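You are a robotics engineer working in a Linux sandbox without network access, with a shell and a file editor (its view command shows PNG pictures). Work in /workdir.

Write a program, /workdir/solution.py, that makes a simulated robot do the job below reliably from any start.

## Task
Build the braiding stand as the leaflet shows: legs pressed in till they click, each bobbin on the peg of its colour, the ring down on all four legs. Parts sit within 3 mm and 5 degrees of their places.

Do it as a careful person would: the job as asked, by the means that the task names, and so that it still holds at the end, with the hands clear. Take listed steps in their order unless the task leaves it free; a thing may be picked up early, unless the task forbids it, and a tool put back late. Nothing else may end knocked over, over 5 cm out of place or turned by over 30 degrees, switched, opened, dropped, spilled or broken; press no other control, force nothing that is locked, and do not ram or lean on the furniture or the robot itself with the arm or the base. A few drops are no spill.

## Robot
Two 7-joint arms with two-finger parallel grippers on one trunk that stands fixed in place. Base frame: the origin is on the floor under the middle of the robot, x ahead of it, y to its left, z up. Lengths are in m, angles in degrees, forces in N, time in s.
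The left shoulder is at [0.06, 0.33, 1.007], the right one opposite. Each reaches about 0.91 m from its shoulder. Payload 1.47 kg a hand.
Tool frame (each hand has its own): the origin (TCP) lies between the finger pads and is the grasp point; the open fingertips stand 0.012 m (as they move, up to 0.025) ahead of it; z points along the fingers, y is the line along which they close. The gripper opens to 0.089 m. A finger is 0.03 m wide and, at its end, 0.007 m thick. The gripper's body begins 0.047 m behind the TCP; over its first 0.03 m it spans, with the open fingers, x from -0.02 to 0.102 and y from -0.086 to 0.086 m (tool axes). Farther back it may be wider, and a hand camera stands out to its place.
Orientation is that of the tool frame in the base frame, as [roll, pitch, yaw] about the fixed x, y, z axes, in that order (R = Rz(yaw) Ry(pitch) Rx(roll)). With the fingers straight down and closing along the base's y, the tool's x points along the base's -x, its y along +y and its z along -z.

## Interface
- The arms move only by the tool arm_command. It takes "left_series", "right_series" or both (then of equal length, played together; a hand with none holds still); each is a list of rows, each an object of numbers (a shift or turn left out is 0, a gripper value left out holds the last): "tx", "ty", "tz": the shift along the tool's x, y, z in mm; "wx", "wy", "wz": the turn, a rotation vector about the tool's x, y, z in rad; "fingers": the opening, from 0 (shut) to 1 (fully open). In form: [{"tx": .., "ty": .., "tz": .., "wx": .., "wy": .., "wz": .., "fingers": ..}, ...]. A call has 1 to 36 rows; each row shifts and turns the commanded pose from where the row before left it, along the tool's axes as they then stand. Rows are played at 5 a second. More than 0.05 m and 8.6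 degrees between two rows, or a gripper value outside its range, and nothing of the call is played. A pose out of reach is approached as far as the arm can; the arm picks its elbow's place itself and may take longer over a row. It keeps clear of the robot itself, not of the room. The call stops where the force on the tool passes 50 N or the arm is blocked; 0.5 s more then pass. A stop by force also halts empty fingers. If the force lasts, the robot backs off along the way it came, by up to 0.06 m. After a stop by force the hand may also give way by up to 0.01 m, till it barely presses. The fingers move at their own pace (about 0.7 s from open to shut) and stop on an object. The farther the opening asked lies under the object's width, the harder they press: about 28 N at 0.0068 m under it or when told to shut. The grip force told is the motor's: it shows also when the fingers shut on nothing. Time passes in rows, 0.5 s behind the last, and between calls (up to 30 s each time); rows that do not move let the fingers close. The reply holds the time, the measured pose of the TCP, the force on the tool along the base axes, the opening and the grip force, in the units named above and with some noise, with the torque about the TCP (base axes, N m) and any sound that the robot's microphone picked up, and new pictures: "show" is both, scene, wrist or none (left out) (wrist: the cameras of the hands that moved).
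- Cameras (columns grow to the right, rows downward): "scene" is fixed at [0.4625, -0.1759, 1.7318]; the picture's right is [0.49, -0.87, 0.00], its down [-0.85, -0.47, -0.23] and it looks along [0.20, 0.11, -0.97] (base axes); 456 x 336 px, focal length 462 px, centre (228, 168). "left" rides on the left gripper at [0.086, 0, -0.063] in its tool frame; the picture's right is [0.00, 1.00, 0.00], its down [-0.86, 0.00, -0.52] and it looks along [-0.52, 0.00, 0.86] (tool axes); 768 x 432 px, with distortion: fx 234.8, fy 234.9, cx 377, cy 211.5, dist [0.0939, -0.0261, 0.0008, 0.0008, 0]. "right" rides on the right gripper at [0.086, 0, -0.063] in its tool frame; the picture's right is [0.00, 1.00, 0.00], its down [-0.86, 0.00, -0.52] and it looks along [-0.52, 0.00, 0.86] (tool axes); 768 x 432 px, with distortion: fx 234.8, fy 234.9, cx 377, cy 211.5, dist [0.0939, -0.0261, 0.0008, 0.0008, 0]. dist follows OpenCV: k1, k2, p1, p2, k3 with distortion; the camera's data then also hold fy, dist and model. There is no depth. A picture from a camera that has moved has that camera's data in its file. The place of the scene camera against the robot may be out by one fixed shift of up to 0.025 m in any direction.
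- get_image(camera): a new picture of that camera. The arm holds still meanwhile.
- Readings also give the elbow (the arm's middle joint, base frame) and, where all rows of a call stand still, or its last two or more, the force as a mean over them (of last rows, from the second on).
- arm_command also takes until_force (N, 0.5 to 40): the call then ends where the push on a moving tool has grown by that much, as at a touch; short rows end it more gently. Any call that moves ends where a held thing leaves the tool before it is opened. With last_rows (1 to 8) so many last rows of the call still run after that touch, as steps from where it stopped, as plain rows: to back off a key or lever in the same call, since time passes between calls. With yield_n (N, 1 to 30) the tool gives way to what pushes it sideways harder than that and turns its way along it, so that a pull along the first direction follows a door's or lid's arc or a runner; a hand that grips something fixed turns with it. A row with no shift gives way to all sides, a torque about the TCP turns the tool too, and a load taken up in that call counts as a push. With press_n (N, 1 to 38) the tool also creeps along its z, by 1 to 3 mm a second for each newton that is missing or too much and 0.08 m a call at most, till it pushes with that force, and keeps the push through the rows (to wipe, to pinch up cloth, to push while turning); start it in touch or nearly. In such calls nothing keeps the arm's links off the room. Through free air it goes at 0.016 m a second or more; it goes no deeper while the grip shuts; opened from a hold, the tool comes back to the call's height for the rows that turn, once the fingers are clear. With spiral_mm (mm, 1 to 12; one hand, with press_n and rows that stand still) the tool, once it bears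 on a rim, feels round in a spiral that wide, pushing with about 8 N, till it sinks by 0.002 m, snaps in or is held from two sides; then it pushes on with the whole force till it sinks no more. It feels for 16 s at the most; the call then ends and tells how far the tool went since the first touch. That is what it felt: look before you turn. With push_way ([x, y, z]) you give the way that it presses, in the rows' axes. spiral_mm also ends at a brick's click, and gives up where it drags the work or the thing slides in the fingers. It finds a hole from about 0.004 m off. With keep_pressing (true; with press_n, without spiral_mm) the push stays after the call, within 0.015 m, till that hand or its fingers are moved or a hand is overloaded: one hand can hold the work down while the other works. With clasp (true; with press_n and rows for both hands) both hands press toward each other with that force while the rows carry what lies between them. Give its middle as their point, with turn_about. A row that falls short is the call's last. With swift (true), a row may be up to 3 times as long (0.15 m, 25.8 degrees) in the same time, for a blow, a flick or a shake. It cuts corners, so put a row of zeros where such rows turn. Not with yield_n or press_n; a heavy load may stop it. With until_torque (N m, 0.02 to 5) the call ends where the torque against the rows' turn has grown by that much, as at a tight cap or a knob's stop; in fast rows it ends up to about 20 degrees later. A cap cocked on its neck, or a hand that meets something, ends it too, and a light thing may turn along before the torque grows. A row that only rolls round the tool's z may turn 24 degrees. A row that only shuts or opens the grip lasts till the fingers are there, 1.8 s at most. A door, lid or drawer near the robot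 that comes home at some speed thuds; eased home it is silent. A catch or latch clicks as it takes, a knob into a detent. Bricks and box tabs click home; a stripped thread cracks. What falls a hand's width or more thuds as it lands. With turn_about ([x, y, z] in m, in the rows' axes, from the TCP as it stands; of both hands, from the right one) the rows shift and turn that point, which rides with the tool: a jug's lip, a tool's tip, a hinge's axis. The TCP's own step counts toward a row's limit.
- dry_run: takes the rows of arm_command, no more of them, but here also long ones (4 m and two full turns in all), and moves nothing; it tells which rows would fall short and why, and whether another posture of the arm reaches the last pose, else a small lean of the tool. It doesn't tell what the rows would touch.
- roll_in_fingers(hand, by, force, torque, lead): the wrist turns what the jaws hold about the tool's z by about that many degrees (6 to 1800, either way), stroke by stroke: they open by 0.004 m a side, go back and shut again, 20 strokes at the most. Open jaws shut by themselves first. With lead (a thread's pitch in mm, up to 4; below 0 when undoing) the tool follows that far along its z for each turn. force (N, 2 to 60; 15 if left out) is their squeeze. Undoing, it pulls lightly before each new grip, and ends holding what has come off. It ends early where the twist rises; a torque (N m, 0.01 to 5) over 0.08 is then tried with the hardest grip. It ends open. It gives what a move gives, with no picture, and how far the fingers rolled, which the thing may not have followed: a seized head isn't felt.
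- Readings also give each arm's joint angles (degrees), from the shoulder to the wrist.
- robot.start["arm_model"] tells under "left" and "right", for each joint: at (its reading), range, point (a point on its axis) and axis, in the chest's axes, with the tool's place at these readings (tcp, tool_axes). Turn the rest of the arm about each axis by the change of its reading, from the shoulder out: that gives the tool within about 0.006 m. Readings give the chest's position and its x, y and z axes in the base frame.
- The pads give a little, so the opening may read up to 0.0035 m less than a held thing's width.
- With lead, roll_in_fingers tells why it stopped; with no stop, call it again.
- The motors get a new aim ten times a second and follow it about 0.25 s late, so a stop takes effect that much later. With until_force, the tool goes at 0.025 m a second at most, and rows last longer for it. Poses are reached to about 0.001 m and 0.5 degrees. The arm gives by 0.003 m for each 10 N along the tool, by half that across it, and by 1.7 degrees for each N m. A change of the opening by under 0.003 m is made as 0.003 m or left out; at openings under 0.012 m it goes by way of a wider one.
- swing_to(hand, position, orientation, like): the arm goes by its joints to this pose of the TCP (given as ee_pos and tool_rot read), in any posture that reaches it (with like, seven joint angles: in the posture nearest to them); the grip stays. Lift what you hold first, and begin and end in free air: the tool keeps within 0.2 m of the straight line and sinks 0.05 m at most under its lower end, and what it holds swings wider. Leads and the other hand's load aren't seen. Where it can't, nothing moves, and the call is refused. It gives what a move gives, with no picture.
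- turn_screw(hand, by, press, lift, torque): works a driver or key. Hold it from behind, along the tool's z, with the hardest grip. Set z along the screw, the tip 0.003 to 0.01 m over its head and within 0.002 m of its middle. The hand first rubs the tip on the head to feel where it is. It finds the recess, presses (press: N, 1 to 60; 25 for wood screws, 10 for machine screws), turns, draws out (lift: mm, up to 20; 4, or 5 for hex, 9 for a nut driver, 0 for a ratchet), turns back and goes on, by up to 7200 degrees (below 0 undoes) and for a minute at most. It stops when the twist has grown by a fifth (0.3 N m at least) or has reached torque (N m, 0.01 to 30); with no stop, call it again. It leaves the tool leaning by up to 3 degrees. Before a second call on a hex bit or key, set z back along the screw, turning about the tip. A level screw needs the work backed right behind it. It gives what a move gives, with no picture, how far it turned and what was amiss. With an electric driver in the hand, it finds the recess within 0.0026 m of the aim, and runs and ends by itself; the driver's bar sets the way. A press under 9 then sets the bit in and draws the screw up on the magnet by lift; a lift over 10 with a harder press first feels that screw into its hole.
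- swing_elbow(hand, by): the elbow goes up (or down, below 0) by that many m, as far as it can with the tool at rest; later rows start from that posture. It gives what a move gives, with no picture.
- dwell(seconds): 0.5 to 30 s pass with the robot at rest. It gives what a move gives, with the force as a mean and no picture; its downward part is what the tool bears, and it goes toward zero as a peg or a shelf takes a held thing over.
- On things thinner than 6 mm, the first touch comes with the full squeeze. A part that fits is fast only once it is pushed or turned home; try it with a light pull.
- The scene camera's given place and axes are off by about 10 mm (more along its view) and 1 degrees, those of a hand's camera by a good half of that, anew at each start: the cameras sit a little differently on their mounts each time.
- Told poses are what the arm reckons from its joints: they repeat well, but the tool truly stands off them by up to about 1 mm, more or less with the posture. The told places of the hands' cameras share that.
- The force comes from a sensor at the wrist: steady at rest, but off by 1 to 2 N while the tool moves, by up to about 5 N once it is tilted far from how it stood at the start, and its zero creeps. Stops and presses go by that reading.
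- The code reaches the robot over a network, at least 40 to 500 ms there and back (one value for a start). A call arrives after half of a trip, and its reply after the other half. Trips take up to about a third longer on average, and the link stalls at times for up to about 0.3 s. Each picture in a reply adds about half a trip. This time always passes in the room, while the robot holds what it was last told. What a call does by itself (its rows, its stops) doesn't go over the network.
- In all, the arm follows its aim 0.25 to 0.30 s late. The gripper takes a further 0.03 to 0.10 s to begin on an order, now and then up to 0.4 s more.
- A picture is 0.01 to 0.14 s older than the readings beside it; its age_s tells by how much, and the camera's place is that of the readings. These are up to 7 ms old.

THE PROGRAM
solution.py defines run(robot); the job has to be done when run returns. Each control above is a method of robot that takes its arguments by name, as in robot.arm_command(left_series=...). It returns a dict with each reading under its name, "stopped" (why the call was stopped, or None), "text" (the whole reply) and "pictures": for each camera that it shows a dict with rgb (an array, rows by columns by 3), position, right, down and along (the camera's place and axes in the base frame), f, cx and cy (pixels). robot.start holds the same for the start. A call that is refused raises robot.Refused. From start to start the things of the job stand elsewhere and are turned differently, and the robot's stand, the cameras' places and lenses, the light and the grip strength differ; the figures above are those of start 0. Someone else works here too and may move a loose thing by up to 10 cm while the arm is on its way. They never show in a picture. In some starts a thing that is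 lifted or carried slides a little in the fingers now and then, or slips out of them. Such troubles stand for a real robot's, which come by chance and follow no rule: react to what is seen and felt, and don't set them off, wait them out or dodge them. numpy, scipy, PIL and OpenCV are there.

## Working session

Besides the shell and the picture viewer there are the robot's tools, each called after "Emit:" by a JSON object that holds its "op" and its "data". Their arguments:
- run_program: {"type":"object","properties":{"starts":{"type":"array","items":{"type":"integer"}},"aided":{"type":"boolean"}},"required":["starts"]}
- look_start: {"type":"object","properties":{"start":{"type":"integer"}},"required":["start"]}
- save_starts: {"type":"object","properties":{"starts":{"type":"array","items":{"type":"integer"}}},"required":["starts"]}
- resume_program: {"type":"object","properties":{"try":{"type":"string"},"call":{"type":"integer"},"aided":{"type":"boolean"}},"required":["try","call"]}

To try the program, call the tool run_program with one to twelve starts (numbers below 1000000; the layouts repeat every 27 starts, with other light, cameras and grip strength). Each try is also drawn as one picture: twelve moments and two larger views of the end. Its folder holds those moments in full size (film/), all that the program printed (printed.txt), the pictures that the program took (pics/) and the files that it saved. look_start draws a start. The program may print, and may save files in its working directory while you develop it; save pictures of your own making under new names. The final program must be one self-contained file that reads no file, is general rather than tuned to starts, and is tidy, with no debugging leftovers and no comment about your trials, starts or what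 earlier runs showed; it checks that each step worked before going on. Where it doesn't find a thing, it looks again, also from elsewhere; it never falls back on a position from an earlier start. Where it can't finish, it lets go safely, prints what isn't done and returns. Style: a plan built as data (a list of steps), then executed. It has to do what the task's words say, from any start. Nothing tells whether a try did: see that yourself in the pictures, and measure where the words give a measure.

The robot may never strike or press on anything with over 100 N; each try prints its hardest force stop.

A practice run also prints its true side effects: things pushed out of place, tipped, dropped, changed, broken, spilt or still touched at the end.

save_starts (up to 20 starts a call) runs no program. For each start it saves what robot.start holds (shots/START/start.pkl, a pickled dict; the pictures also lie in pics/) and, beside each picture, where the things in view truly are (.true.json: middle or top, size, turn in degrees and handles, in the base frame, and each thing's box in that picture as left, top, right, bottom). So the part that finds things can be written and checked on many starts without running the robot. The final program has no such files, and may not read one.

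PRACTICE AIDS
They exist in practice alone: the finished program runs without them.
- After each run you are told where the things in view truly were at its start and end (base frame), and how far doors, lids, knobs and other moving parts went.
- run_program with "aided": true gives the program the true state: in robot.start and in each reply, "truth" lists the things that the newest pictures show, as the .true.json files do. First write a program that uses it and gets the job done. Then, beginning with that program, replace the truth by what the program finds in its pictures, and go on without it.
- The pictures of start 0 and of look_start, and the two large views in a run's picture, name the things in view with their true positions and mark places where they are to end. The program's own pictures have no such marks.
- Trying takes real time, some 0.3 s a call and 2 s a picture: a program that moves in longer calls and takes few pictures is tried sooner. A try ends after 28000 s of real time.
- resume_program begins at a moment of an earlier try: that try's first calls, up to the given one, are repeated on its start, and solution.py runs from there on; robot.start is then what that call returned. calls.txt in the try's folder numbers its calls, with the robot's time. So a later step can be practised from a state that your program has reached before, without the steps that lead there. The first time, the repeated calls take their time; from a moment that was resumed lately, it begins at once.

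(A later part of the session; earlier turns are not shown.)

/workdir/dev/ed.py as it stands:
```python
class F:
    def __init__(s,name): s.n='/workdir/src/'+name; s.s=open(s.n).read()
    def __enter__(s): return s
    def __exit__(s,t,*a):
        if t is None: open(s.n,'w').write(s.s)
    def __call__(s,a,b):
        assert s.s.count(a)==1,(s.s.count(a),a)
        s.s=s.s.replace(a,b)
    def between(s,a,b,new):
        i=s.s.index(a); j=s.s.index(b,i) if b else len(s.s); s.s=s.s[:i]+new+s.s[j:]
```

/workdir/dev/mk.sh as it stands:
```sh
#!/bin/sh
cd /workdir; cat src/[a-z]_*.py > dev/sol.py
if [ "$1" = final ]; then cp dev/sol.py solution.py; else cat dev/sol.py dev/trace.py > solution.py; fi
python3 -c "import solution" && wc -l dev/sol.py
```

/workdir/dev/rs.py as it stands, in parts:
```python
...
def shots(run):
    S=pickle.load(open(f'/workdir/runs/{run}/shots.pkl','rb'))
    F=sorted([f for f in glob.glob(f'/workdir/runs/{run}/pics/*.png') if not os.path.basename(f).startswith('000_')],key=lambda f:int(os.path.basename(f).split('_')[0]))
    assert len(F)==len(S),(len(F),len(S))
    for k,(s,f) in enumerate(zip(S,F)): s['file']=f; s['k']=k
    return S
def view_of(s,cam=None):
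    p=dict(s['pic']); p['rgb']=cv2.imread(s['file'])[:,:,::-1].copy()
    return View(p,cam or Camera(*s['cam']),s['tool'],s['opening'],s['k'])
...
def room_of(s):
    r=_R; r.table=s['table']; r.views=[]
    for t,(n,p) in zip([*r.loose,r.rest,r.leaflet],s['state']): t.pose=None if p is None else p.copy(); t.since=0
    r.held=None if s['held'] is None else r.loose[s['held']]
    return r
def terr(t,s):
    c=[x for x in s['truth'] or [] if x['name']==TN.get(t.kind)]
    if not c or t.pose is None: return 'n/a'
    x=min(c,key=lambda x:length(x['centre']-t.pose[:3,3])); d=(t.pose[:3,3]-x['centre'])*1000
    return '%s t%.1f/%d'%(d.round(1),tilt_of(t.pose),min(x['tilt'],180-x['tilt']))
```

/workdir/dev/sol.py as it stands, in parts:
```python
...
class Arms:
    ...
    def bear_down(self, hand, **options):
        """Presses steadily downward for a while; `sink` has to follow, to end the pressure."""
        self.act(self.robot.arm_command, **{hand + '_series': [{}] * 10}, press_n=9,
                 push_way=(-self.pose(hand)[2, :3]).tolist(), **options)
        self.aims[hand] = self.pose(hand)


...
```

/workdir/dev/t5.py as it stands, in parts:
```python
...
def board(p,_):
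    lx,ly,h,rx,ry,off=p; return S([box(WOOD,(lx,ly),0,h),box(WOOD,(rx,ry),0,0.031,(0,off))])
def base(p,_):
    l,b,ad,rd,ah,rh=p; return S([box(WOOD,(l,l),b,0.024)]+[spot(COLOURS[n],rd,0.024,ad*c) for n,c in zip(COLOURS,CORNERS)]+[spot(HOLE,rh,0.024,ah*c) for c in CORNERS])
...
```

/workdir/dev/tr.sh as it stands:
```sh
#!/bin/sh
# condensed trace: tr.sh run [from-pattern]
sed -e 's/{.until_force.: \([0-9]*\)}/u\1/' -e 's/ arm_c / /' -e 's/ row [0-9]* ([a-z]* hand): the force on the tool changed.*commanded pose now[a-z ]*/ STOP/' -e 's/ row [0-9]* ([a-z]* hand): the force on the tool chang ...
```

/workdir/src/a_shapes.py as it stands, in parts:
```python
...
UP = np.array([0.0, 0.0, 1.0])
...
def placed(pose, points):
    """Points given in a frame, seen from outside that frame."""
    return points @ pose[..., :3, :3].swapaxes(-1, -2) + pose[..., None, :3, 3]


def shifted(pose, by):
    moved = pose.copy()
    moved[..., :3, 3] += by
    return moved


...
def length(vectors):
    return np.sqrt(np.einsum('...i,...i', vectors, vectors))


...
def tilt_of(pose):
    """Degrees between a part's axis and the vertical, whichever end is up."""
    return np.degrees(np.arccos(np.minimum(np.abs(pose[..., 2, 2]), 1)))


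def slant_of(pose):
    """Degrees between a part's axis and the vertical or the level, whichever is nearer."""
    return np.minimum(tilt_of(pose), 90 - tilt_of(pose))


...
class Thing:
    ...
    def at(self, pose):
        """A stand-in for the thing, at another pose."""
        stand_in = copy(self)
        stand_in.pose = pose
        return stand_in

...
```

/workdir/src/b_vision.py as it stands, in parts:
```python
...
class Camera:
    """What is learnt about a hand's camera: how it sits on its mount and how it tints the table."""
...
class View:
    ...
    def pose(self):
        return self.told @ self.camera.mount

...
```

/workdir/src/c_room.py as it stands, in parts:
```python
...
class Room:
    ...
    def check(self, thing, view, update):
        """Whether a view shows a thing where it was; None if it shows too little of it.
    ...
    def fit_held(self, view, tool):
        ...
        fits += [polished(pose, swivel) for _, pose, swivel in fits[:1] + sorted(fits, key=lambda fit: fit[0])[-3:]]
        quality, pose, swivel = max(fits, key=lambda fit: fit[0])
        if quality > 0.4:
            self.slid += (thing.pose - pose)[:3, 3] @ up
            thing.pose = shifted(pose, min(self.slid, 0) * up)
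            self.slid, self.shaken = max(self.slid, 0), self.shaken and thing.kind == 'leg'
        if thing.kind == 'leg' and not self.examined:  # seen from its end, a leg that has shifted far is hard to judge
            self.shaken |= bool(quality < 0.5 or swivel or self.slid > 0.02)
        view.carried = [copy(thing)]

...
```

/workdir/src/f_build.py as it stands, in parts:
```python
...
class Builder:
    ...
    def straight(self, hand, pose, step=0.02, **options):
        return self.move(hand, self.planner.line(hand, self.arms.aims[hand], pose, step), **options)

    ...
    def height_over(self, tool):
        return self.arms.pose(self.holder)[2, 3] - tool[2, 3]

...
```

```bash
cd /workdir/dev; sed -i 's/\.carried/.moved_since/g' ../src/*.py; python3 - <<'E'
from ed import F
with F('b_vision.py') as f:
    f("self.moved_since = []  # what the hand held at the time","self.moved_since = []  # stand-ins for the things that have been carried elsewhere since")
with F('c_room.py') as f:
    f('''        for view in self.views:
            view.gone = view.gone + [copy(thing)]
''','''        for view in set(self.views).union(*(other.sightings for other in self.loose)):
            view.moved_since.append(copy(thing))
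''')
    f('''            view.balls, view.moved_since = np.vstack([view.balls, np.c_[placed(tool, balls[:, :3]), balls[:, 3]]]), []
''','''            view.balls = np.vstack([view.balls, np.c_[placed(tool, balls[:, :3]), balls[:, 3]]])
            view.moved_since = []
''')
with F('f_build.py') as f:
    f('''        hand = self.holder
        self.straight(hand, shifted(tool, (depth + 0.01) * UP), until_force=5)''','''        hand, entered = self.holder, min(depth - 0.004, 0.013)
        self.straight(hand, shifted(tool, (depth + 0.01) * UP), until_force=5)''')
    f('''            if self.height_over(tool) > depth - 0.004:
                self.arms.bear_down(hand, spiral_mm=4)''','''            if self.height_over(tool) > entered:
                self.arms.bear_down(hand, spiral_mm=4)''')
    f('''        if self.height_over(tool) > depth - 0.004:
            self.back_off''','''        if self.height_over(tool) > entered:
            self.back_off''')
E
./mk.sh; cat > u3.py <<'E'
"""replay close looks at bobbins that were slanted, with and without the survey's views"""
from rs import *
from multiprocessing import Pool
np.set_printoptions(precision=1,suppress=True,linewidth=200)
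def one(run):
    S=shots(run); cams={}; out=[]
    for x in S[10:]: cams.setdefault(x['hand'],Camera(*x['cam']))
    V={}
    def v(k):
        if k not in V: V[k]=view_of(S[k],cams[S[k]['hand']])
        return V[k]
    for i in range(7,11):
        p=S[10]['state'][i][1]; ks=[s['k'] for s in S if s['held']==i]
        if p is None or not ks or slant_of(p)<2 or any(s['state'][i][1] is None for s in S[10:ks[0]]): continue
        k=ks[0]; res=[]
        for use in (0,1):
            r=room_of(S[k-3]); t=r.loose[i]; t.pose=p.copy(); r.base.riders={}; r.board.riders={}
            t.sightings=[v(j) for j in range(2,10)]*use
            for w in t.sightings: w.moved_since=[o.at(S[10]['state'][n][1]) for n,o in enumerate(r.loose) if n>2 and n!=i and S[10]['state'][n][1] is not None and o.pose is not None and length(o.pose[:3,3]-S[10]['state'][n][1][:3,3])>0.01]
            for j in (k-2,k-1):
                r.views=[v(q) for q in range(j-5,j+1)]; ok=r.check(t,v(j),True)
            res.append('%s %s'%(ok,terr(t,S[k-1])))
        out.append('%s %s survey t%.0f | old %s | new %s'%(run,t.name[:3],tilt_of(p),*res))
    return out
runs=[d.split('/')[-2] for d in sorted(glob.glob('/workdir/runs/0[23]*/shots.pkl')) if d.split('/')[-2]>='022']
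with Pool(2) as p:
    for o in p.map(one,runs,1):
        for l in o: print(l)
E
OMP_NUM_THREADS=1 OPENBLAS_NUM_THREADS=1 timeout 570 python3 u3.py
```

```text
1954 dev/sol.py
022_start17 gre survey t47 | old True [ 0.2 -0.   0.7] t46.4/46 | new True [0.1 0.  0.6] t46.6/46
023_start1 gre survey t20 | old True [ 1.  -4.3  1.9] t14.6/0 | new True [ 1.  -4.3  1.9] t14.6/0
023_start16 gre survey t16 | old True [-0.9  0.  -0. ] t16.5/17 | new True [-0.7  0.3 -0.5] t16.8/17
024_start15 gre survey t17 | old True [-2.7  1.1  0.7] t14.9/17 | new True [-2.6  2.1  0.8] t15.2/17
025_start23 gre survey t23 | old True [0.5 0.3 1.5] t24.1/23 | new True [0.7 0.4 1.1] t23.8/23
026_start50 gre survey t23 | old True [ 0.2 -0.4 -1.2] t24.0/23 | new True [ 0.3 -0.4 -1.4] t23.7/23
030_start44 gre survey t48 | old True [-0.  -0.5  0.6] t47.3/47 | new True [-0.1 -0.3  0.7] t47.1/47
031_start55 gre survey t19 | old True [-0.6  4.6 -3.8] t0.0/16 | new True [ 1.3 -0.1 -0. ] t17.6/16
```

```bash
cd /workdir/dev; python3 - <<'E'
from ed import F
with F('c_room.py') as f:
    f('''        if moved:
            for passenger''','''        if moved and slant_of(thing.pose) > 10:  # it was leaning, and may have toppled
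            return False
        if moved:
            for passenger''')
    f('''        if slant_of(thing.pose) > 2 and not moved:
''','''        if slant_of(thing.pose) > 2:
''')
E
./mk.sh; sed -n '/    def check(self/,/    def ride/p' ../src/c_room.py | tail -28
```

```text
1956 dev/sol.py
        if support[0, 1] < 30:
            return False if gain < -0.4 else None
        if quality < needed:
            gone = quality < (needed if gain < -0.25 else 0.6 * needed if gain < 0.15 else 0.3 * needed)
            return False if gone or (thing is self.base and support[0, 1] > 60 and quality < 0.5) else None
        moved = length(trial.pose[:2, 3] - thing.pose[:2, 3]) > 0.003
        if not update and not (moved and thing is self.base):
            return True
        if moved and slant_of(thing.pose) > 10:  # it was leaning, and may have toppled
            return False
        if moved:
            for passenger in (thing, *thing.riders):
                passenger.since = view.number
            self.unload(thing)
        if thing in self.base.riders:
            self.ride(thing, trial.pose, self.base.riders[thing])
            return True
        views = self.views_of(thing, 5)
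        if slant_of(thing.pose) > 2:
            views = [old for old in thing.sightings if old.number >= thing.since and old not in views] + views
        if len(views) > 2 and slant_of(trial.pose) > 2 and self.settle(thing, trial.pose, views):
            return True
        if not thing.shape.flat:
            refine(trial, views, others, (3, 2), *self.prior(thing, trial.pose, 0.002, 2))
        self.put(thing, trial.pose)
        return True

    def ride(self, thing, pose, seat):
```

Emit:
{"op": "run_program", "data": {"starts": [82,63,64,65,66,67,68,69], "aided": true}}

```text
start 82: the program ran to its end; ended at 495 s after 273 calls; force stops 0; side effects: none; picture: runs/032_start82/film.png
truly, at the start (base frame, m): braiding stand base middle [0.662, -0.104, 0.763], turned -95.0 degrees; braiding bobbin middle [0.689, 0.086, 0.771], turned 10.0 degrees; braiding bobbin middle [0.52, -0.12, 0.76], turned -177.0 degrees; braiding bobbin middle [0.583, 0.21, 0.764], turned -72.0 degrees; braiding bobbin middle [0.631, 0.086, 0.771], turned -40.0 degrees; braiding ring middle [0.647, -0.324, 0.776], turned -85.0 degrees; stand leg middle [0.573, 0.156, 0.813], turned -90.0 degrees; stand leg middle [0.631, 0.156, 0.813], turned -90.0 degrees; stand leg middle [0.689, 0.156, 0.813], turned -90.0 degrees; stand leg middle [0.747, 0.156, 0.813], turned -90.0 degrees; spool pack middle [0.572, 0.425, 0.759], turned -95.0 degrees; leg board middle [0.66, 0.12, 0.755], turned -90.0 degrees; spool pack middle [0.66, 0.425, 0.759], turned -84.0 degrees; spool pack middle [0.572, 0.519, 0.759], turned -86.0 degrees; mat middle [0.66, 0.472, 0.742], turned -90.0 degrees; spool pack middle [0.66, 0.519, 0.759], turned -92.0 degrees
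truly, at the end (base frame, m): braiding stand base middle [0.662, -0.104, 0.763], turned -95.0 degrees; braiding bobbin middle [0.595, -0.023, 0.784], turned -3.0 degrees; braiding bobbin middle [0.582, -0.17, 0.784], turned -168.0 degrees; braiding bobbin middle [0.73, -0.184, 0.784], turned -109.0 degrees; braiding bobbin middle [0.743, -0.036, 0.784], turned -66.0 degrees; braiding ring middle [0.662, -0.103, 0.858], turned -95.0 degrees; stand leg middle [0.705, -0.068, 0.807], turned -112.0 degrees; stand leg middle [0.62, -0.139, 0.807], turned -110.0 degrees; stand leg middle [0.627, -0.061, 0.807], turned -107.0 degrees; stand leg middle [0.698, -0.146, 0.807], turned -128.0 degrees; spool pack middle [0.572, 0.425, 0.759], turned -95.0 degrees; spool pack middle [0.572, 0.519, 0.759], turned -86.0 degrees; ring rest middle [0.647, -0.324, 0.753], turned -85.0 degrees; spool pack middle [0.66, 0.425, 0.759], turned -84.0 degrees; calculator middle [0.3, -0.58, 0.81], turned 174.0 degrees; mat middle [0.66, 0.472, 0.742], turned -90.0 degrees
put the green bobbin on its peg: the green bobbin is not where it was.
The stand is built.

start 63: the program ran to its end; ended at 550 s after 266 calls; force stops 0; side effects: none; picture: runs/032_start63/film.png
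truly, at the start (base frame, m): braiding stand base middle [0.682, -0.077, 0.763], turned -91.0 degrees; braiding bobbin middle [0.689, 0.086, 0.771], turned 10.0 degrees; braiding bobbin middle [0.499, 0.172, 0.76], turned -116.0 degrees; braiding bobbin middle [0.747, 0.086, 0.771], turned 60.0 degrees; braiding bobbin middle [0.631, 0.086, 0.771], turned -40.0 degrees; braiding ring middle [0.645, -0.321, 0.776], turned -94.0 degrees; stand leg middle [0.573, 0.156, 0.813], turned -90.0 degrees; stand leg middle [0.631, 0.156, 0.813], turned -90.0 degrees; stand leg middle [0.689, 0.156, 0.813], turned -90.0 degrees; stand leg middle [0.747, 0.156, 0.813], turned -90.0 degrees; ring rest middle [0.645, -0.321, 0.753], turned -94.0 degrees; spool pack middle [0.572, 0.425, 0.759], turned -95.0 degrees; leg board middle [0.66, 0.12, 0.755], turned -90.0 degrees; spool pack middle [0.66, 0.425, 0.759], turned -84.0 degrees; spool pack middle [0.572, 0.519, 0.759], turned -86.0 degrees
truly, at the end (base frame, m): braiding stand base middle [0.682, -0.077, 0.763], turned -91.0 degrees; braiding bobbin middle [0.609, -0.002, 0.784], turned -9.0 degrees; braiding bobbin middle [0.607, -0.149, 0.784], turned -134.0 degrees; braiding bobbin middle [0.755, -0.153, 0.784], turned 94.0 degrees; braiding bobbin middle [0.757, -0.005, 0.784], turned -65.0 degrees; braiding ring middle [0.682, -0.077, 0.858], turned -91.0 degrees; stand leg middle [0.721, -0.039, 0.807], turned -104.0 degrees; stand leg middle [0.643, -0.037, 0.807], turned -112.0 degrees; stand leg middle [0.72, -0.117, 0.807], turned -123.0 degrees; stand leg middle [0.642, -0.115, 0.807], turned -92.0 degrees; spool pack middle [0.572, 0.425, 0.759], turned -95.0 degrees; spool pack middle [0.572, 0.519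, 0.759], turned -86.0 degrees; ring rest middle [0.645, -0.321, 0.753], turned -94.0 degrees; spool pack middle [0.66, 0.425, 0.759], turned -84.0 degrees; calculator middle [0.3, -0.58, 0.81], turned 174.0 degrees; mat middle [0.66, 0.472, 0.742], turned -90.0 degrees
The stand is built.

start 64: the program ran to its end; ended at 551 s after 265 calls; force stops 0; side effects: none; picture: runs/032_start64/film.png
truly, at the start (base frame, m): braiding stand base middle [0.672, -0.033, 0.763], turned -92.0 degrees; braiding bobbin middle [0.689, 0.136, 0.771], turned 10.0 degrees; braiding bobbin middle [0.812, 0.155, 0.76], turned 179.0 degrees; braiding bobbin middle [0.747, 0.136, 0.771], turned 60.0 degrees; braiding bobbin middle [0.631, 0.136, 0.771], turned -40.0 degrees; braiding ring middle [0.644, -0.273, 0.776], turned -76.0 degrees; stand leg middle [0.573, 0.206, 0.813], turned -90.0 degrees; stand leg middle [0.631, 0.206, 0.813], turned -90.0 degrees; stand leg middle [0.689, 0.206, 0.813], turned -90.0 degrees; stand leg middle [0.747, 0.206, 0.813], turned -90.0 degrees; ring rest middle [0.644, -0.273, 0.753], turned -76.0 degrees; leg board middle [0.66, 0.17, 0.755], turned -90.0 degrees; spool pack middle [0.572, 0.475, 0.759], turned -95.0 degrees
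truly, at the end (base frame, m): braiding stand base middle [0.672, -0.033, 0.763], turned -92.0 degrees; braiding bobbin middle [0.601, 0.043, 0.784], turned -10.0 degrees; braiding bobbin middle [0.596, -0.104, 0.784], turned 163.0 degrees; braiding bobbin middle [0.743, -0.109, 0.784], turned 90.0 degrees; braiding bobbin middle [0.749, 0.038, 0.784], turned -86.0 degrees; braiding ring middle [0.672, -0.033, 0.858], turned -92.0 degrees; stand leg middle [0.709, -0.074, 0.807], turned -111.0 degrees; stand leg middle [0.712, 0.004, 0.807], turned -105.0 degrees; stand leg middle [0.631, -0.071, 0.807], turned -109.0 degrees; stand leg middle [0.634, 0.007, 0.807], turned -107.0 degrees; spool pack middle [0.572, 0.475, 0.759], turned -95.0 degrees; calculator middle [0.3, -0.53, 0.81], turned 174.0 degrees; ring rest middle [0.644, -0.273, 0.753], turned -76.0 degrees; spool pack middle [0.66, 0.475, 0.759], turned -84.0 degrees; spool pack middle [0.572, 0.569, 0.759], turned -86.0 degrees; rubber stamp middle [0.33, -0.65, 0.839], turned -172.0 degrees
The stand is built.

start 65: the program ran to its end; ended at 489 s after 266 calls; force stops 0; side effects: none; picture: runs/032_start65/film.png
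truly, at the start (base frame, m): braiding stand base middle [0.681, -0.081, 0.763], turned -93.0 degrees; braiding bobbin middle [0.689, 0.086, 0.771], turned 10.0 degrees; braiding bobbin middle [0.508, -0.004, 0.76], turned 1.0 degrees; braiding bobbin middle [0.747, 0.086, 0.771], turned 60.0 degrees; braiding bobbin middle [0.631, 0.086, 0.771], turned -40.0 degrees; braiding ring middle [0.641, -0.314, 0.776], turned -113.0 degrees; stand leg middle [0.573, 0.156, 0.813], turned -90.0 degrees; stand leg middle [0.631, 0.156, 0.813], turned -90.0 degrees; stand leg middle [0.689, 0.156, 0.813], turned -90.0 degrees; stand leg middle [0.747, 0.156, 0.813], turned -90.0 degrees; ring rest middle [0.641, -0.314, 0.753], turned -113.0 degrees; spool pack middle [0.572, 0.425, 0.759], turned -95.0 degrees; leg board middle [0.66, 0.12, 0.755], turned -90.0 degrees; spool pack middle [0.66, 0.425, 0.759], turned -84.0 degrees; spool pack middle [0.572, 0.519, 0.759], turned -86.0 degrees
truly, at the end (base frame, m): braiding stand base middle [0.681, -0.081, 0.763], turned -93.0 degrees; braiding bobbin middle [0.611, -0.003, 0.784], turned 1.0 degrees; braiding bobbin middle [0.605, -0.151, 0.784], turned -14.0 degrees; braiding bobbin middle [0.752, -0.158, 0.784], turned 84.0 degrees; braiding bobbin middle [0.758, -0.01, 0.784], turned -64.0 degrees; braiding ring middle [0.681, -0.081, 0.858], turned -93.0 degrees; stand leg middle [0.722, -0.044, 0.807], turned -113.0 degrees; stand leg middle [0.644, -0.04, 0.807], turned -103.0 degrees; stand leg middle [0.641, -0.118, 0.807], turned -130.0 degrees; stand leg middle [0.719, -0.122, 0.807], turned -124.0 degrees; spool pack middle [0.572, 0.425, 0.759], turned -95.0 degrees; spool pack middle [0.572, 0.519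, 0.759], turned -86.0 degrees; ring rest middle [0.641, -0.314, 0.753], turned -113.0 degrees; spool pack middle [0.66, 0.425, 0.759], turned -84.0 degrees; calculator middle [0.3, -0.58, 0.81], turned 174.0 degrees; mat middle [0.66, 0.472, 0.742], turned -90.0 degrees
The stand is built.

start 66: the program ran to its end; ended at 595 s after 296 calls; force stops 0; side effects: none; picture: runs/032_start66/film.png
truly, at the start (base frame, m): braiding stand base middle [0.675, -0.092, 0.763], turned -93.0 degrees; braiding bobbin middle [0.688, 0.086, 0.771], turned 10.0 degrees; braiding bobbin middle [0.521, 0.034, 0.76], turned -24.0 degrees; braiding bobbin middle [0.81, 0.037, 0.758], turned 58.0 degrees; braiding bobbin middle [0.63, 0.086, 0.771], turned -40.0 degrees; braiding ring middle [0.643, -0.359, 0.776], turned -80.0 degrees; stand leg middle [0.571, 0.155, 0.813], turned -90.0 degrees; stand leg middle [0.629, 0.156, 0.813], turned -90.0 degrees; stand leg middle [0.687, 0.156, 0.813], turned -90.0 degrees; stand leg middle [0.745, 0.156, 0.813], turned -90.0 degrees; ring rest middle [0.643, -0.359, 0.753], turned -80.0 degrees
truly, at the end (base frame, m): braiding stand base middle [0.674, -0.091, 0.763], turned -93.0 degrees; braiding bobbin middle [0.604, -0.014, 0.784], turned -6.0 degrees; braiding bobbin middle [0.597, -0.162, 0.784], turned -61.0 degrees; braiding bobbin middle [0.745, -0.169, 0.784], turned 50.0 degrees; braiding bobbin middle [0.752, -0.021, 0.784], turned -71.0 degrees; braiding ring middle [0.675, -0.091, 0.858], turned -93.0 degrees; stand leg middle [0.715, -0.054, 0.807], turned -104.0 degrees; stand leg middle [0.637, -0.05, 0.807], turned -110.0 degrees; stand leg middle [0.634, -0.128, 0.807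], turned -135.0 degrees; stand leg middle [0.711, -0.132, 0.807], turned -127.0 degrees; spool pack middle [0.572, 0.425, 0.759], turned -95.0 degrees; spool pack middle [0.572, 0.519, 0.759], turned -86.0 degrees; ring rest middle [0.643, -0.359, 0.753], turned -80.0 degrees; spool pack middle [0.66, 0.425, 0.759], turned -84.0 degrees; calculator middle [0.3, -0.58, 0.81], turned 174.0 degrees; mat middle [0.66, 0.472, 0.742], turned -90.0 degrees
press in the leg by the blue peg: the leg has shifted in the fingers.
The stand is built.

start 67: the program ran to its end; ended at 600 s after 319 calls; force stops 0; side effects: none; picture: runs/032_start67/film.png
truly, at the start (base frame, m): braiding stand base middle [0.663, -0.051, 0.763], turned -85.0 degrees; braiding bobbin middle [0.689, 0.136, 0.771], turned 10.0 degrees; braiding bobbin middle [0.507, 0.077, 0.76], turned 83.0 degrees; braiding bobbin middle [0.756, 0.087, 0.765], turned 99.0 degrees; braiding bobbin middle [0.631, 0.136, 0.771], turned -40.0 degrees; braiding ring middle [0.628, -0.304, 0.776], turned -68.0 degrees; stand leg middle [0.573, 0.206, 0.813], turned -90.0 degrees; stand leg middle [0.631, 0.206, 0.813], turned -90.0 degrees; stand leg middle [0.689, 0.206, 0.813], turned -90.0 degrees; stand leg middle [0.747, 0.206, 0.813], turned -90.0 degrees; spool pack middle [0.572, 0.569, 0.759], turned -86.0 degrees; spool pack middle [0.572, 0.475, 0.759], turned -95.0 degrees; ring rest middle [0.628, -0.304, 0.753], turned -68.0 degrees; spool pack middle [0.66, 0.569, 0.759], turned -92.0 degrees; mat middle [0.66, 0.522, 0.742], turned -90.0 degrees
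truly, at the end (base frame, m): braiding stand base middle [0.662, -0.051, 0.763], turned -85.0 degrees; braiding bobbin middle [0.583, 0.016, 0.784], turned -9.0 degrees; braiding bobbin middle [0.595, -0.13, 0.784], turned 60.0 degrees; braiding bobbin middle [0.743, -0.118, 0.784], turned -162.0 degrees; braiding bobbin middle [0.73, 0.029, 0.784], turned -81.0 degrees; braiding ring middle [0.663, -0.05, 0.858], turned -85.0 degrees; stand leg middle [0.705, -0.086, 0.807], turned -115.0 degrees; stand leg middle [0.698, -0.008, 0.807], turned -102.0 degrees; stand leg middle [0.627, -0.093, 0.807], turned -107.0 degrees; stand leg middle [0.62, -0.015, 0.807], turned -102.0 degrees; spool pack middle [0.572, 0.475, 0.759], turned -95.0 degrees; calculator middle [0.3, -0.53, 0.81], turned 174.0 degrees; ring rest middle [0.628, -0.304, 0.753], turned -68.0 degrees; spool pack middle [0.66, 0.475, 0.759], turned -84.0 degrees; rubber stamp middle [0.33, -0.65, 0.839], turned -172.0 degrees; leg board middle [0.66, 0.17, 0.755], turned -90.0 degrees
put the green bobbin on its peg: the green bobbin lies otherwise than it seemed to.
put the green bobbin on its peg: the fingers were stopped on the way to the green bobbin.
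The stand is built.

start 68: the program ran to its end; ended at 558 s after 279 calls; force stops 0; side effects: none; picture: runs/032_start68/film.png
truly, at the start (base frame, m): braiding stand base middle [0.677, -0.109, 0.763], turned -84.0 degrees; braiding bobbin middle [0.688, 0.089, 0.771], turned 12.0 degrees; braiding bobbin middle [0.508, -0.017, 0.76], turned -43.0 degrees; braiding bobbin middle [0.777, 0.073, 0.771], turned -15.0 degrees; braiding bobbin middle [0.63, 0.088, 0.771], turned -38.0 degrees; braiding ring middle [0.633, -0.356, 0.776], turned -100.0 degrees; stand leg middle [0.571, 0.156, 0.813], turned -88.0 degrees; stand leg middle [0.628, 0.157, 0.813], turned -88.0 degrees; stand leg middle [0.686, 0.159, 0.813], turned -88.0 degrees; stand leg middle [0.744, 0.161, 0.813], turned -88.0 degrees; spool pack middle [0.572, 0.425, 0.759], turned -95.0 degrees; leg board middle [0.659, 0.122, 0.755], turned -88.0 degrees; spool pack middle [0.66, 0.425, 0.759], turned -84.0 degrees; ring rest middle [0.633, -0.356, 0.753], turned -100.0 degrees; spool pack middle [0.572, 0.519, 0.759], turned -86.0 degrees; mat middle [0.66, 0.472, 0.742], turned -90.0 degrees
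truly, at the end (base frame, m): braiding stand base middle [0.677, -0.109, 0.763], turned -84.0 degrees; braiding bobbin middle [0.595, -0.044, 0.784], turned -13.0 degrees; braiding bobbin middle [0.611, -0.191, 0.784], turned -54.0 degrees; braiding bobbin middle [0.758, -0.175, 0.784], turned 38.0 degrees; braiding bobbin middle [0.743, -0.027, 0.784], turned -60.0 degrees; braiding ring middle [0.677, -0.109, 0.858], turned -84.0 degrees; stand leg middle [0.72, -0.143, 0.807], turned -115.0 degrees; stand leg middle [0.711, -0.066, 0.807], turned -113.0 degrees; stand leg middle [0.642, -0.152, 0.807], turned -107.0 degrees; stand leg middle [0.634, -0.074, 0.807], turned -117.0 degrees; spool pack middle [0.572, 0.425, 0.759], turned -95.0 degrees; ring rest middle [0.633, -0.356, 0.753], turned -100.0 degrees; spool pack middle [0.572, 0.519, 0.759], turned -86.0 degrees; spool pack middle [0.66, 0.425, 0.759], turned -84.0 degrees; calculator middle [0.3, -0.58, 0.81], turned 174.0 degrees; mat middle [0.66, 0.472, 0.742], turned -90.0 degrees
The stand is built.

start 69: the program ran to its end; ended at 598 s after 297 calls; force stops 0; side effects: none; picture: runs/032_start69/film.png
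truly, at the start (base frame, m): braiding stand base middle [0.66, -0.05, 0.763], turned -90.0 degrees; braiding bobbin middle [0.689, 0.136, 0.771], turned 10.0 degrees; braiding bobbin middle [0.81, 0.176, 0.76], turned 99.0 degrees; braiding bobbin middle [0.766, 0.08, 0.764], turned 88.0 degrees; braiding bobbin middle [0.631, 0.136, 0.771], turned -40.0 degrees; braiding ring middle [0.652, -0.257, 0.776], turned -89.0 degrees; stand leg middle [0.573, 0.206, 0.813], turned -90.0 degrees; stand leg middle [0.631, 0.206, 0.813], turned -90.0 degrees; stand leg middle [0.689, 0.206, 0.813], turned -90.0 degrees; stand leg middle [0.747, 0.206, 0.813], turned -90.0 degrees; ring rest middle [0.652, -0.257, 0.753], turned -89.0 degrees; leg board middle [0.66, 0.17, 0.755], turned -90.0 degrees; spool pack middle [0.572, 0.475, 0.759], turned -95.0 degrees
truly, at the end (base frame, m): braiding stand base middle [0.66, -0.05, 0.763], turned -90.0 degrees; braiding bobbin middle [0.586, 0.024, 0.784], turned -4.0 degrees; braiding bobbin middle [0.586, -0.124, 0.784], turned 83.0 degrees; braiding bobbin middle [0.734, -0.124, 0.784], turned -171.0 degrees; braiding bobbin middle [0.734, 0.023, 0.784], turned -89.0 degrees; braiding ring middle [0.66, -0.05, 0.858], turned -90.0 degrees; stand leg middle [0.699, -0.089, 0.807], turned -108.0 degrees; stand leg middle [0.699, -0.011, 0.807], turned -99.0 degrees; stand leg middle [0.621, -0.089, 0.807], turned -109.0 degrees; stand leg middle [0.621, -0.011, 0.807], turned -101.0 degrees; spool pack middle [0.572, 0.475, 0.759], turned -95.0 degrees; calculator middle [0.3, -0.53, 0.81], turned 174.0 degrees; ring rest middle [0.652, -0.257, 0.753], turned -89.0 degrees; spool pack middle [0.66, 0.475, 0.759], turned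 -84.0 degrees; spool pack middle [0.572, 0.569, 0.759], turned -86.0 degrees; rubber stamp middle [0.33, -0.65, 0.839], turned -172.0 degrees
put the green bobbin on its peg: the green bobbin lies otherwise than it seemed to.
The stand is built.
```

```bash
cd /workdir && dev/tr.sh 032_start67 | head -120
```

```text
== find the parts
1 3s swing r 0 [.4601 -.3603 1.0203|15.0 35.2 0.1] o88.9 F [1.1 -0.5 -0.8] J [-10 -36 2 153 27 33 -42] 
2 4s l 2 [.3124 .6415 1.0207|180.0 0.0 -0.0] o88.9 F [0.3 -0.1 -0.1]
3 8s swing l 0 [.4603 .3599 1.0199|-15.0 35.0 0.1] o88.9 F [0.4 -0.1 0.3] J [-10 -36 1 153 26 33 -41] 
7 11s r 7 [.6202 -.2844 1.0193|5.1 24.8 0.1] o88.9 F [0.6 0.1 -0.5]
10 15s r 14 [.6599 -.3353 1.0198|65.1 54.7 -0.2] o88.9 F [0.1 -0.5 -0.2] J [-30 17 14 100 56 65 -107] 
13 18s r 9 [.6298 -.1143 1.0200|45.0 25.1 0.0] o88.9 F [0.5 -0.2 0.2]
16 21s r 12 [.5201 -.1246 1.0200|-4.9 52.1 -0.3] o88.9 F [1. -0.9 -0.7] J [-32 -31 58 145 -19 8 56] 
18 24s swing r 0 [.4599 -.3597 1.0198|15.1 35.0 0.0] o88.9 F [0.5 -0.6 -0.4] J [-10 -36 1 153 26 33 -41] 
20 27s l 9 [.6199 .1955 1.0202|-4.9 24.9 -0.2] o88.9 F [0.2 -0.1 0.1]
23 31s l 14 [.6596 .2457 1.0205|-64.9 55.3 0.1] o88.9 F [0.8 -0.7 0.4] J [-32 15 28 106 58 54 -104] 
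26 34s l 9 [.6295 .0248 1.0202|-45.2 24.9 0.2] o88.9 F [0.1 -0.4 0.4]
29 37s l 12 [.5199 .0353 1.0205|4.8 51.9 0.2] o88.9 F [0.4 -0.4 -0.1] J [14 -5 26 128 -66 35 95] 
 calib True base err[-1. -0.1 -0.2] t0.0/0 y0.1 .7397690816643594 [array([-1.3, -10.4, 2. , 0.2, 0.1, 0.1]), array([1. , -4.4, 9.7, -0.2, 0.1, 0. ])]
 find 8 ring err[-1.1 -0.8 0. ] t0.4/0 y-0.1
 find 8 leg board err[-0.4 -0.1 -0.2] t0.0/0
 find 8 green bobbin err[-0.9 0.2 0.2] t32.4/33
 find 8 blue bobbin err[-0.3 -0.3 -0.2] t0.0/0
 find 8 yellow bobbin err[-0.5 -0.1 -0.1] t0.0/0
 find 8 red bobbin err[-0.4 -0.6 -0.2] t0.0/0
== press in the leg by the green peg
 CHOOSE leg left cost 0.1 final [.5695 .2069 .8168|-15.1 40.0 0.1] [.7015 -.0847 .8106|-30.0 40.0 -0.0] .0216
32 60s l 7 [.5697 .2071 1.0194|-14.7 40.0 -0.2] o40.0 F [0.5 -0.3 0.6]
 look 10 leg err[-0.5 0. 0.2] t0.1/0
34 68s l 8 u6 [.5696 .2070 .8869|-15.2 39.9 0.0] o40.0 F [0.4 -0.1 0.2]
 look 11 leg err[-0.5 -0.2 0.1] t0.2/0
36 70s l 2 [.5698 .2069 .8770|-15.2 39.9 0.0] o40.0 F [0.4 -0.2 0.1]
37 73s l 5 u6 [.5694 .2071 .8170|-15.2 39.9 0.0] o40.0 F [0.4 -0.4 0.1]
38 74s l 1 [.5693 .2071 .8170|-15.2 39.9 0.0] o21.6 F [0.2 -0.4 0.2]
39 76s l 6 [.5695 .2062 .8674|-15.2 39.9 0.0] o21.6 F [0.1 -0.5 -0.4]
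 held 12 False leg err[-0.3 0.2 -0.6] t0.1/0 chg [0.1 -0.2 -0.2 0. -0. -0. ]
 look 12 
 CHOOSE leg left cost 0.1 final [.5695 .2062 .8674|-15.2 39.9 0.0] [.7018 -.0841 .8108|-39.2 40.0 -0.1] .0216
42 85s l 29 [.7027 -.0831 .8603|-39.0 39.9 0.2] o21.6 F [0.2 -0.1 -0.1] J [43 46 -11 84 42 12 -39] 
 held 13 False leg err[-0.6 -0.4 -0.5] t0.2/0 chg [0.1 -0. 0.2 -0. 0. 0. ]
 look 13 base err[-1. 0.2 0.5] t0.0/0 y0.1
 slide_in [.7015 -.0837 .8113|-39.2 40.0 -0.0]
44 88s l 3 u5 [.7025 -.0835 .8362|-39.0 39.9 0.2] o21.6 F [0.2 -0.3 0.1]
45 90s l 29 u8 [.7020 -.0841 .8225|-39.0 39.9 0.1] o21.6 F [-0.1 -0.4 -0.1] J STOP
46 92s l 10 {'press_n': 9} [.7020 -.0841 .8107|-39.0 40.3 0.2] o21.6 F [-1. -0.3 8.5]
47 94s l 11 u4 [.7019 -.0839 .8108|-38.9 40.4 0.1] o21.6 F [0.4 -0.5 0.8] J STOP
48 95s l 2 [.7019 -.0840 .8107|-39.0 40.5 0.2] o21.6 F [-2.3 0.9 5.2]
49 96s l 2 [.7016 -.0836 .8108|-39.0 41.0 0.3] o21.6 F [0.1 -0.8 7.7]
50 97s l 2 [.7018 -.0834 .8108|-38.6 40.6 -0.3] o21.6 F [0.7 -0.7 11. ]
51 98s l 2 [.7019 -.0840 .8107|-38.7 40.1 0.2] o21.6 F [0.4 -0.2 14.7]
52 99s l 2 [.7014 -.0836 .8106|-39.2 40.8 0.3] o21.6 F [0.9 -0.4 18.1]
53 100s l 2 [.7017 -.0839 .8092|-38.9 40.1 0.1] o21.6 F [0.4 -0.6 20.1] J heard: snap
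54 101s l 3 [.7017 -.0838 .8091|-38.7 40.2 0.0] o21.6 F [-0.1 -0.3 2.5]
55 102s l 1 [.7018 -.0838 .8092|-38.7 40.2 0.0] o29.5 F [0.1 -0.4 0.1]
56 104s l 5 [.7020 -.0839 .8787|-38.7 40.2 0.0] o29.5 F [0.2 -0.1 -0.1]
 look 14 base err[-1.2 0.2 0.4] t0.0/0 y0.2; leg err[-0.9 -0. -1.2] t0.1/0
== press in the leg by the blue peg
 CHOOSE leg left cost 0.1 final [.6275 .2069 .8169|-15.1 40.0 0.1] [.6942 -.0069 .8112|-30.0 40.0 -0.0] .0216
59 110s l 3 [.7017 -.0844 .9166|-38.8 40.2 0.1] o29.5 F [0.1 -0.2 0.2]
60 113s l 13 [.6282 .2070 .9182|-15.2 40.2 0.2] o39.6 F [0.1 -0.3 0.4] J [32 10 -13 130 49 0 -45] 
 look 15 leg err[-0.5 -0.4 0.2] t0.0/0
62 116s l 3 u6 [.6277 .2067 .8872|-15.2 40.2 0.2] o39.6 F [0. -0.5 0.3]
 look 16 leg err[-0.5 -0.4 0.2] t0.0/0
64 118s l 2 [.6272 .2071 .8768|-15.1 39.8 0.0] o39.6 F [-0.3 -0.2 -0.2]
65 121s l 4 u6 [.6273 .2066 .8171|-15.1 39.8 0.0] o39.6 F [0.1 -0.3 0.4]
66 122s l 1 [.6272 .2067 .8170|-15.1 39.8 0.0] o21.6 F [0. -0.4 0.4]
67 124s l 6 [.6267 .2055 .8667|-15.2 39.9 -0.0] o21.6 F [-0.6 -0.7 0.2]
 held 17 False leg err[-0.8 -0.5 -0.5] t0.1/0 chg [0.4 -0.1 -0.4 0. -0. -0. ]
 look 17 
 CHOOSE leg left cost 0.1 final [.6267 .2055 .8667|-15.2 39.9 -0.0] [.6937 -.0069 .8116|-25.8 40.0 -0.1] .0216
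70 132s l 23 [.6945 -.0068 .8615|-25.5 39.8 0.0] o21.6 F [-0.3 -0.5 0. ] J [47 39 -18 98 45 5 -31] 
 held 18 False leg err[-0.8 -0.6 -0.5] t0.2/0 chg [-0.6 -0.3 0.2 0. -0. -0. ]
 look 18 base err[-1.4 0.2 0.1] t0.1/0 y0.1
 slide_in [.6943 -.0066 .8109|-25.8 39.9 -0.2]
72 135s l 3 u5 [.6948 -.0061 .8367|-26.0 39.7 0.0] o21.6 F [0. -0.5 0.1]
73 137s l 29 u8 [.6943 -.0069 .8231|-26.0 39.7 -0.1] o21.6 F [0. -0.3 0. ] J STOP
74 140s l 10 {'press_n': 9} [.6944 -.0069 .8111|-25.9 40.1 0.0] o21.6 F [-0.2 -1. 7.2]
75 140s l 11 u4 [.6944 -.0068 .8112|-25.9 40.2 0.0] o21.6 F [0.1 -0.8 0.7] J STOP
76 142s l 2 [.6943 -.0069 .8111|-25.9 40.2 0.0] o21.6 F [-2.6 0.5 5.5]
77 142s l 2 [.6939 -.0065 .8110|-25.8 40.8 0.0] o21.6 F [-0.5 -0.8 8.4]
78 144s l 2 [.6939 -.0065 .8109|-25.8 40.7 -0.1] o21.6 F [0.2 -1.2 12. ]
79 144s l 2 [.6943 -.0069 .8109|-25.9 40.2 0.1] o21.6 F [-0.7 -0.7 16.1]
80 146s l 2 [.6941 -.0070 .8108|-26.5 40.3 0.4] o21.6 F [0.4 -0.9 19.6]
81 146s l 2 [.6939 -.0065 .8045|-25.5 39.5 -0.3] o21.6 F [1.6 -2.4 17.1] J heard: snap
82 148s l 3 [.6939 -.0065 .8045|-25.6 39.5 -0.2] o21.6 F [0.3 -0.4 1. ]
83 149s l 1 [.6938 -.0065 .8043|-25.6 39.5 -0.2] o29.5 F [0. -0.6 0.4]
84 150s l 5 [.6943 -.0066 .8740|-25.6 39.5 -0.2] o29.5 F [0. -0.6 -0.1]
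 look 19 base err[-1.2 -0.1 0.2] t0.1/0 y0.1; leg err[-0.8 0.2 -1. ] t0.1/0
== press in the leg by the yellow peg
 CHOOSE leg left cost 0.1 final [.6855 .2065 .8169|-15.0 40.0 -0.0] [.6239 -.0917 .8111|-29.9 39.9 -0.1] .0216
87 156s l 3 [.6942 -.0064 .9171|-25.6 39.5 -0.1] o29.5 F [0.3 -0.6 0.3]
88 158s l 10 [.6856 .2063 .9165|-15.1 40.0 -0.1] o39.6 F [0.5 -0.7 0.4] J [32 19 -17 117 50 5 -46] 
 look 20 leg err[-0.1 -0.7 0.3] t0.2/0
90 161s l 3 u6 [.6854 .2071 .8872|-15.0 40.0 -0.1] o39.6 F [0.1 -0.5 0.1]
 look 21 leg err[-0.2 -0.7 0.3] t0.1/0
92 163s l 2 [.6854 .2063 .8770|-14.7 39.9 -0.1] o39.6 F [0.2 -0.6 0.3]
93 167s l 4 u6 [.6863 .2060 .8178|-15.2 39.8 0.0] o39.6 F [0. -0.3 0.2]
94 168s l 1 [.6860 .2056 .8177|-15.2 39.8 0.0] o21.6 F [0.1 -0.3 0.4]
95 169s l 6 [.6859 .2058 .8671|-15.2 39.8 0.0] o21.6 F [-0.2 -0.2 -0.2]
 held 22 False leg err[-1.1 0. -0.3] t0.2/0 chg [-1.1 0. -0.6 0. -0. -0. ]
 look 22 
 CHOOSE leg left cost 0.1 final [.6859 .2058 .8671|-15.2 39.8 0.0] [.6249 -.0919 .8117|-30.7 39.9 -0.2] .0216
98 178s l 30 [.6260 -.0921 .8616|-30.6 40.0 -0.2] o21.6 F [0.2 -0.2 0. ] J [61 38 -22 101 45 4 -27] 
 held 23 False leg err[-1.2 -0.5 0.1] t0.1/0 chg [0.1 -0.1 -0.1 0. -0. 0. ]
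 look 23 base err[-0.9 0.2 0.3] t0.0/0 y0.2
 slide_in [.6250 -.0917 .8118|-30.7 40.0 -0.1]
100 181s l 3 u5 [.6251 -.0919 .8370|-30.6 39.9 -0.2] o21.6 F [0.1 -0.7 0. ]
101 183s l 29 u8 [.6252 -.0914 .8238|-30.6 39.8 -0.2] o21.6 F [-0.2 -0.4 -0.4] J STOP
102 186s l 10 {'press_n': 9} [.6236 -.0908 .8112|-30.6 39.9 -0.1] o21.6 F [-1.4 0.5 9.1]
103 187s l 11 u4 [.6237 -.0907 .8113|-30.5 40.0 -0.2] o21.6 F [-0.2 -0.2 1.9] J STOP
104 188s l 2 [.6239 -.0909 .8112|-30.5 40.1 -0.2] o21.6 F [-1.7 0.7 6.2]
105 189s l 2 [.6234 -.0906 .8111|-30.5 40.6 -0.2] o21.6 F [0. -0.5 9.4]
106 190s l 2 [.6238 -.0905 .8111|-30.4 40.1 -0.3] o21.6 F [0.4 -1.6 12.6]
107 191s l 2 [.6239 -.0910 .8110|-30.5 40.0 0.1] o21.6 F [-0.4 0.2 17. ]
108 192s l 2 [.6238 -.0910 .8100|-30.7 40.2 -0.3] o21.6 F [0.6 -1.4 20. ] J heard: snap
109 193s l 3 [.6238 -.0911 .8100|-30.8 40.1 -0.2] o21.6 F [0.3 0. 2.8]
110 194s l 1 [.6237 -.0911 .8098|-30.8 40.1 -0.2] o29.5 F [0.2 0. 0.2]
111 196s l 5 [.6240 -.0909 .8798|-30.7 40.1 -0.2] o29.5 F [0.2 -0.2 0.3]
 look 24 base err[0. 0.4 0.3] t0.1/0 y0.1; leg err[-0.3 0.2 -0.6] t0.1/0
== press in the leg by the red peg
 CHOOSE leg left cost 0.1 final [.7437 .2066 .8169|-15.1 40.0 0.1] [.6170 -.0137 .8111|-30.0 40.0 0.1] .0216
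114 200s l 3 [.6242 -.0907 .9163|-30.8 40.1 -0.2] o29.5 F [0.3 -0.3 -0.1]
115 203s l 13 [.7440 .2065 .9165|-14.8 40.3 -0.1] o39.6 F [0.3 -0.5 0.3] J [33 30 -22 103 52 12 -45] 
 look 25 leg err[-0.6 -0.6 0.1] t0.0/0
117 206s l 3 u6 [.7437 .2061 .8868|-14.8 40.3 -0.0] o39.6 F [0.3 -0.5 -0.1]
```

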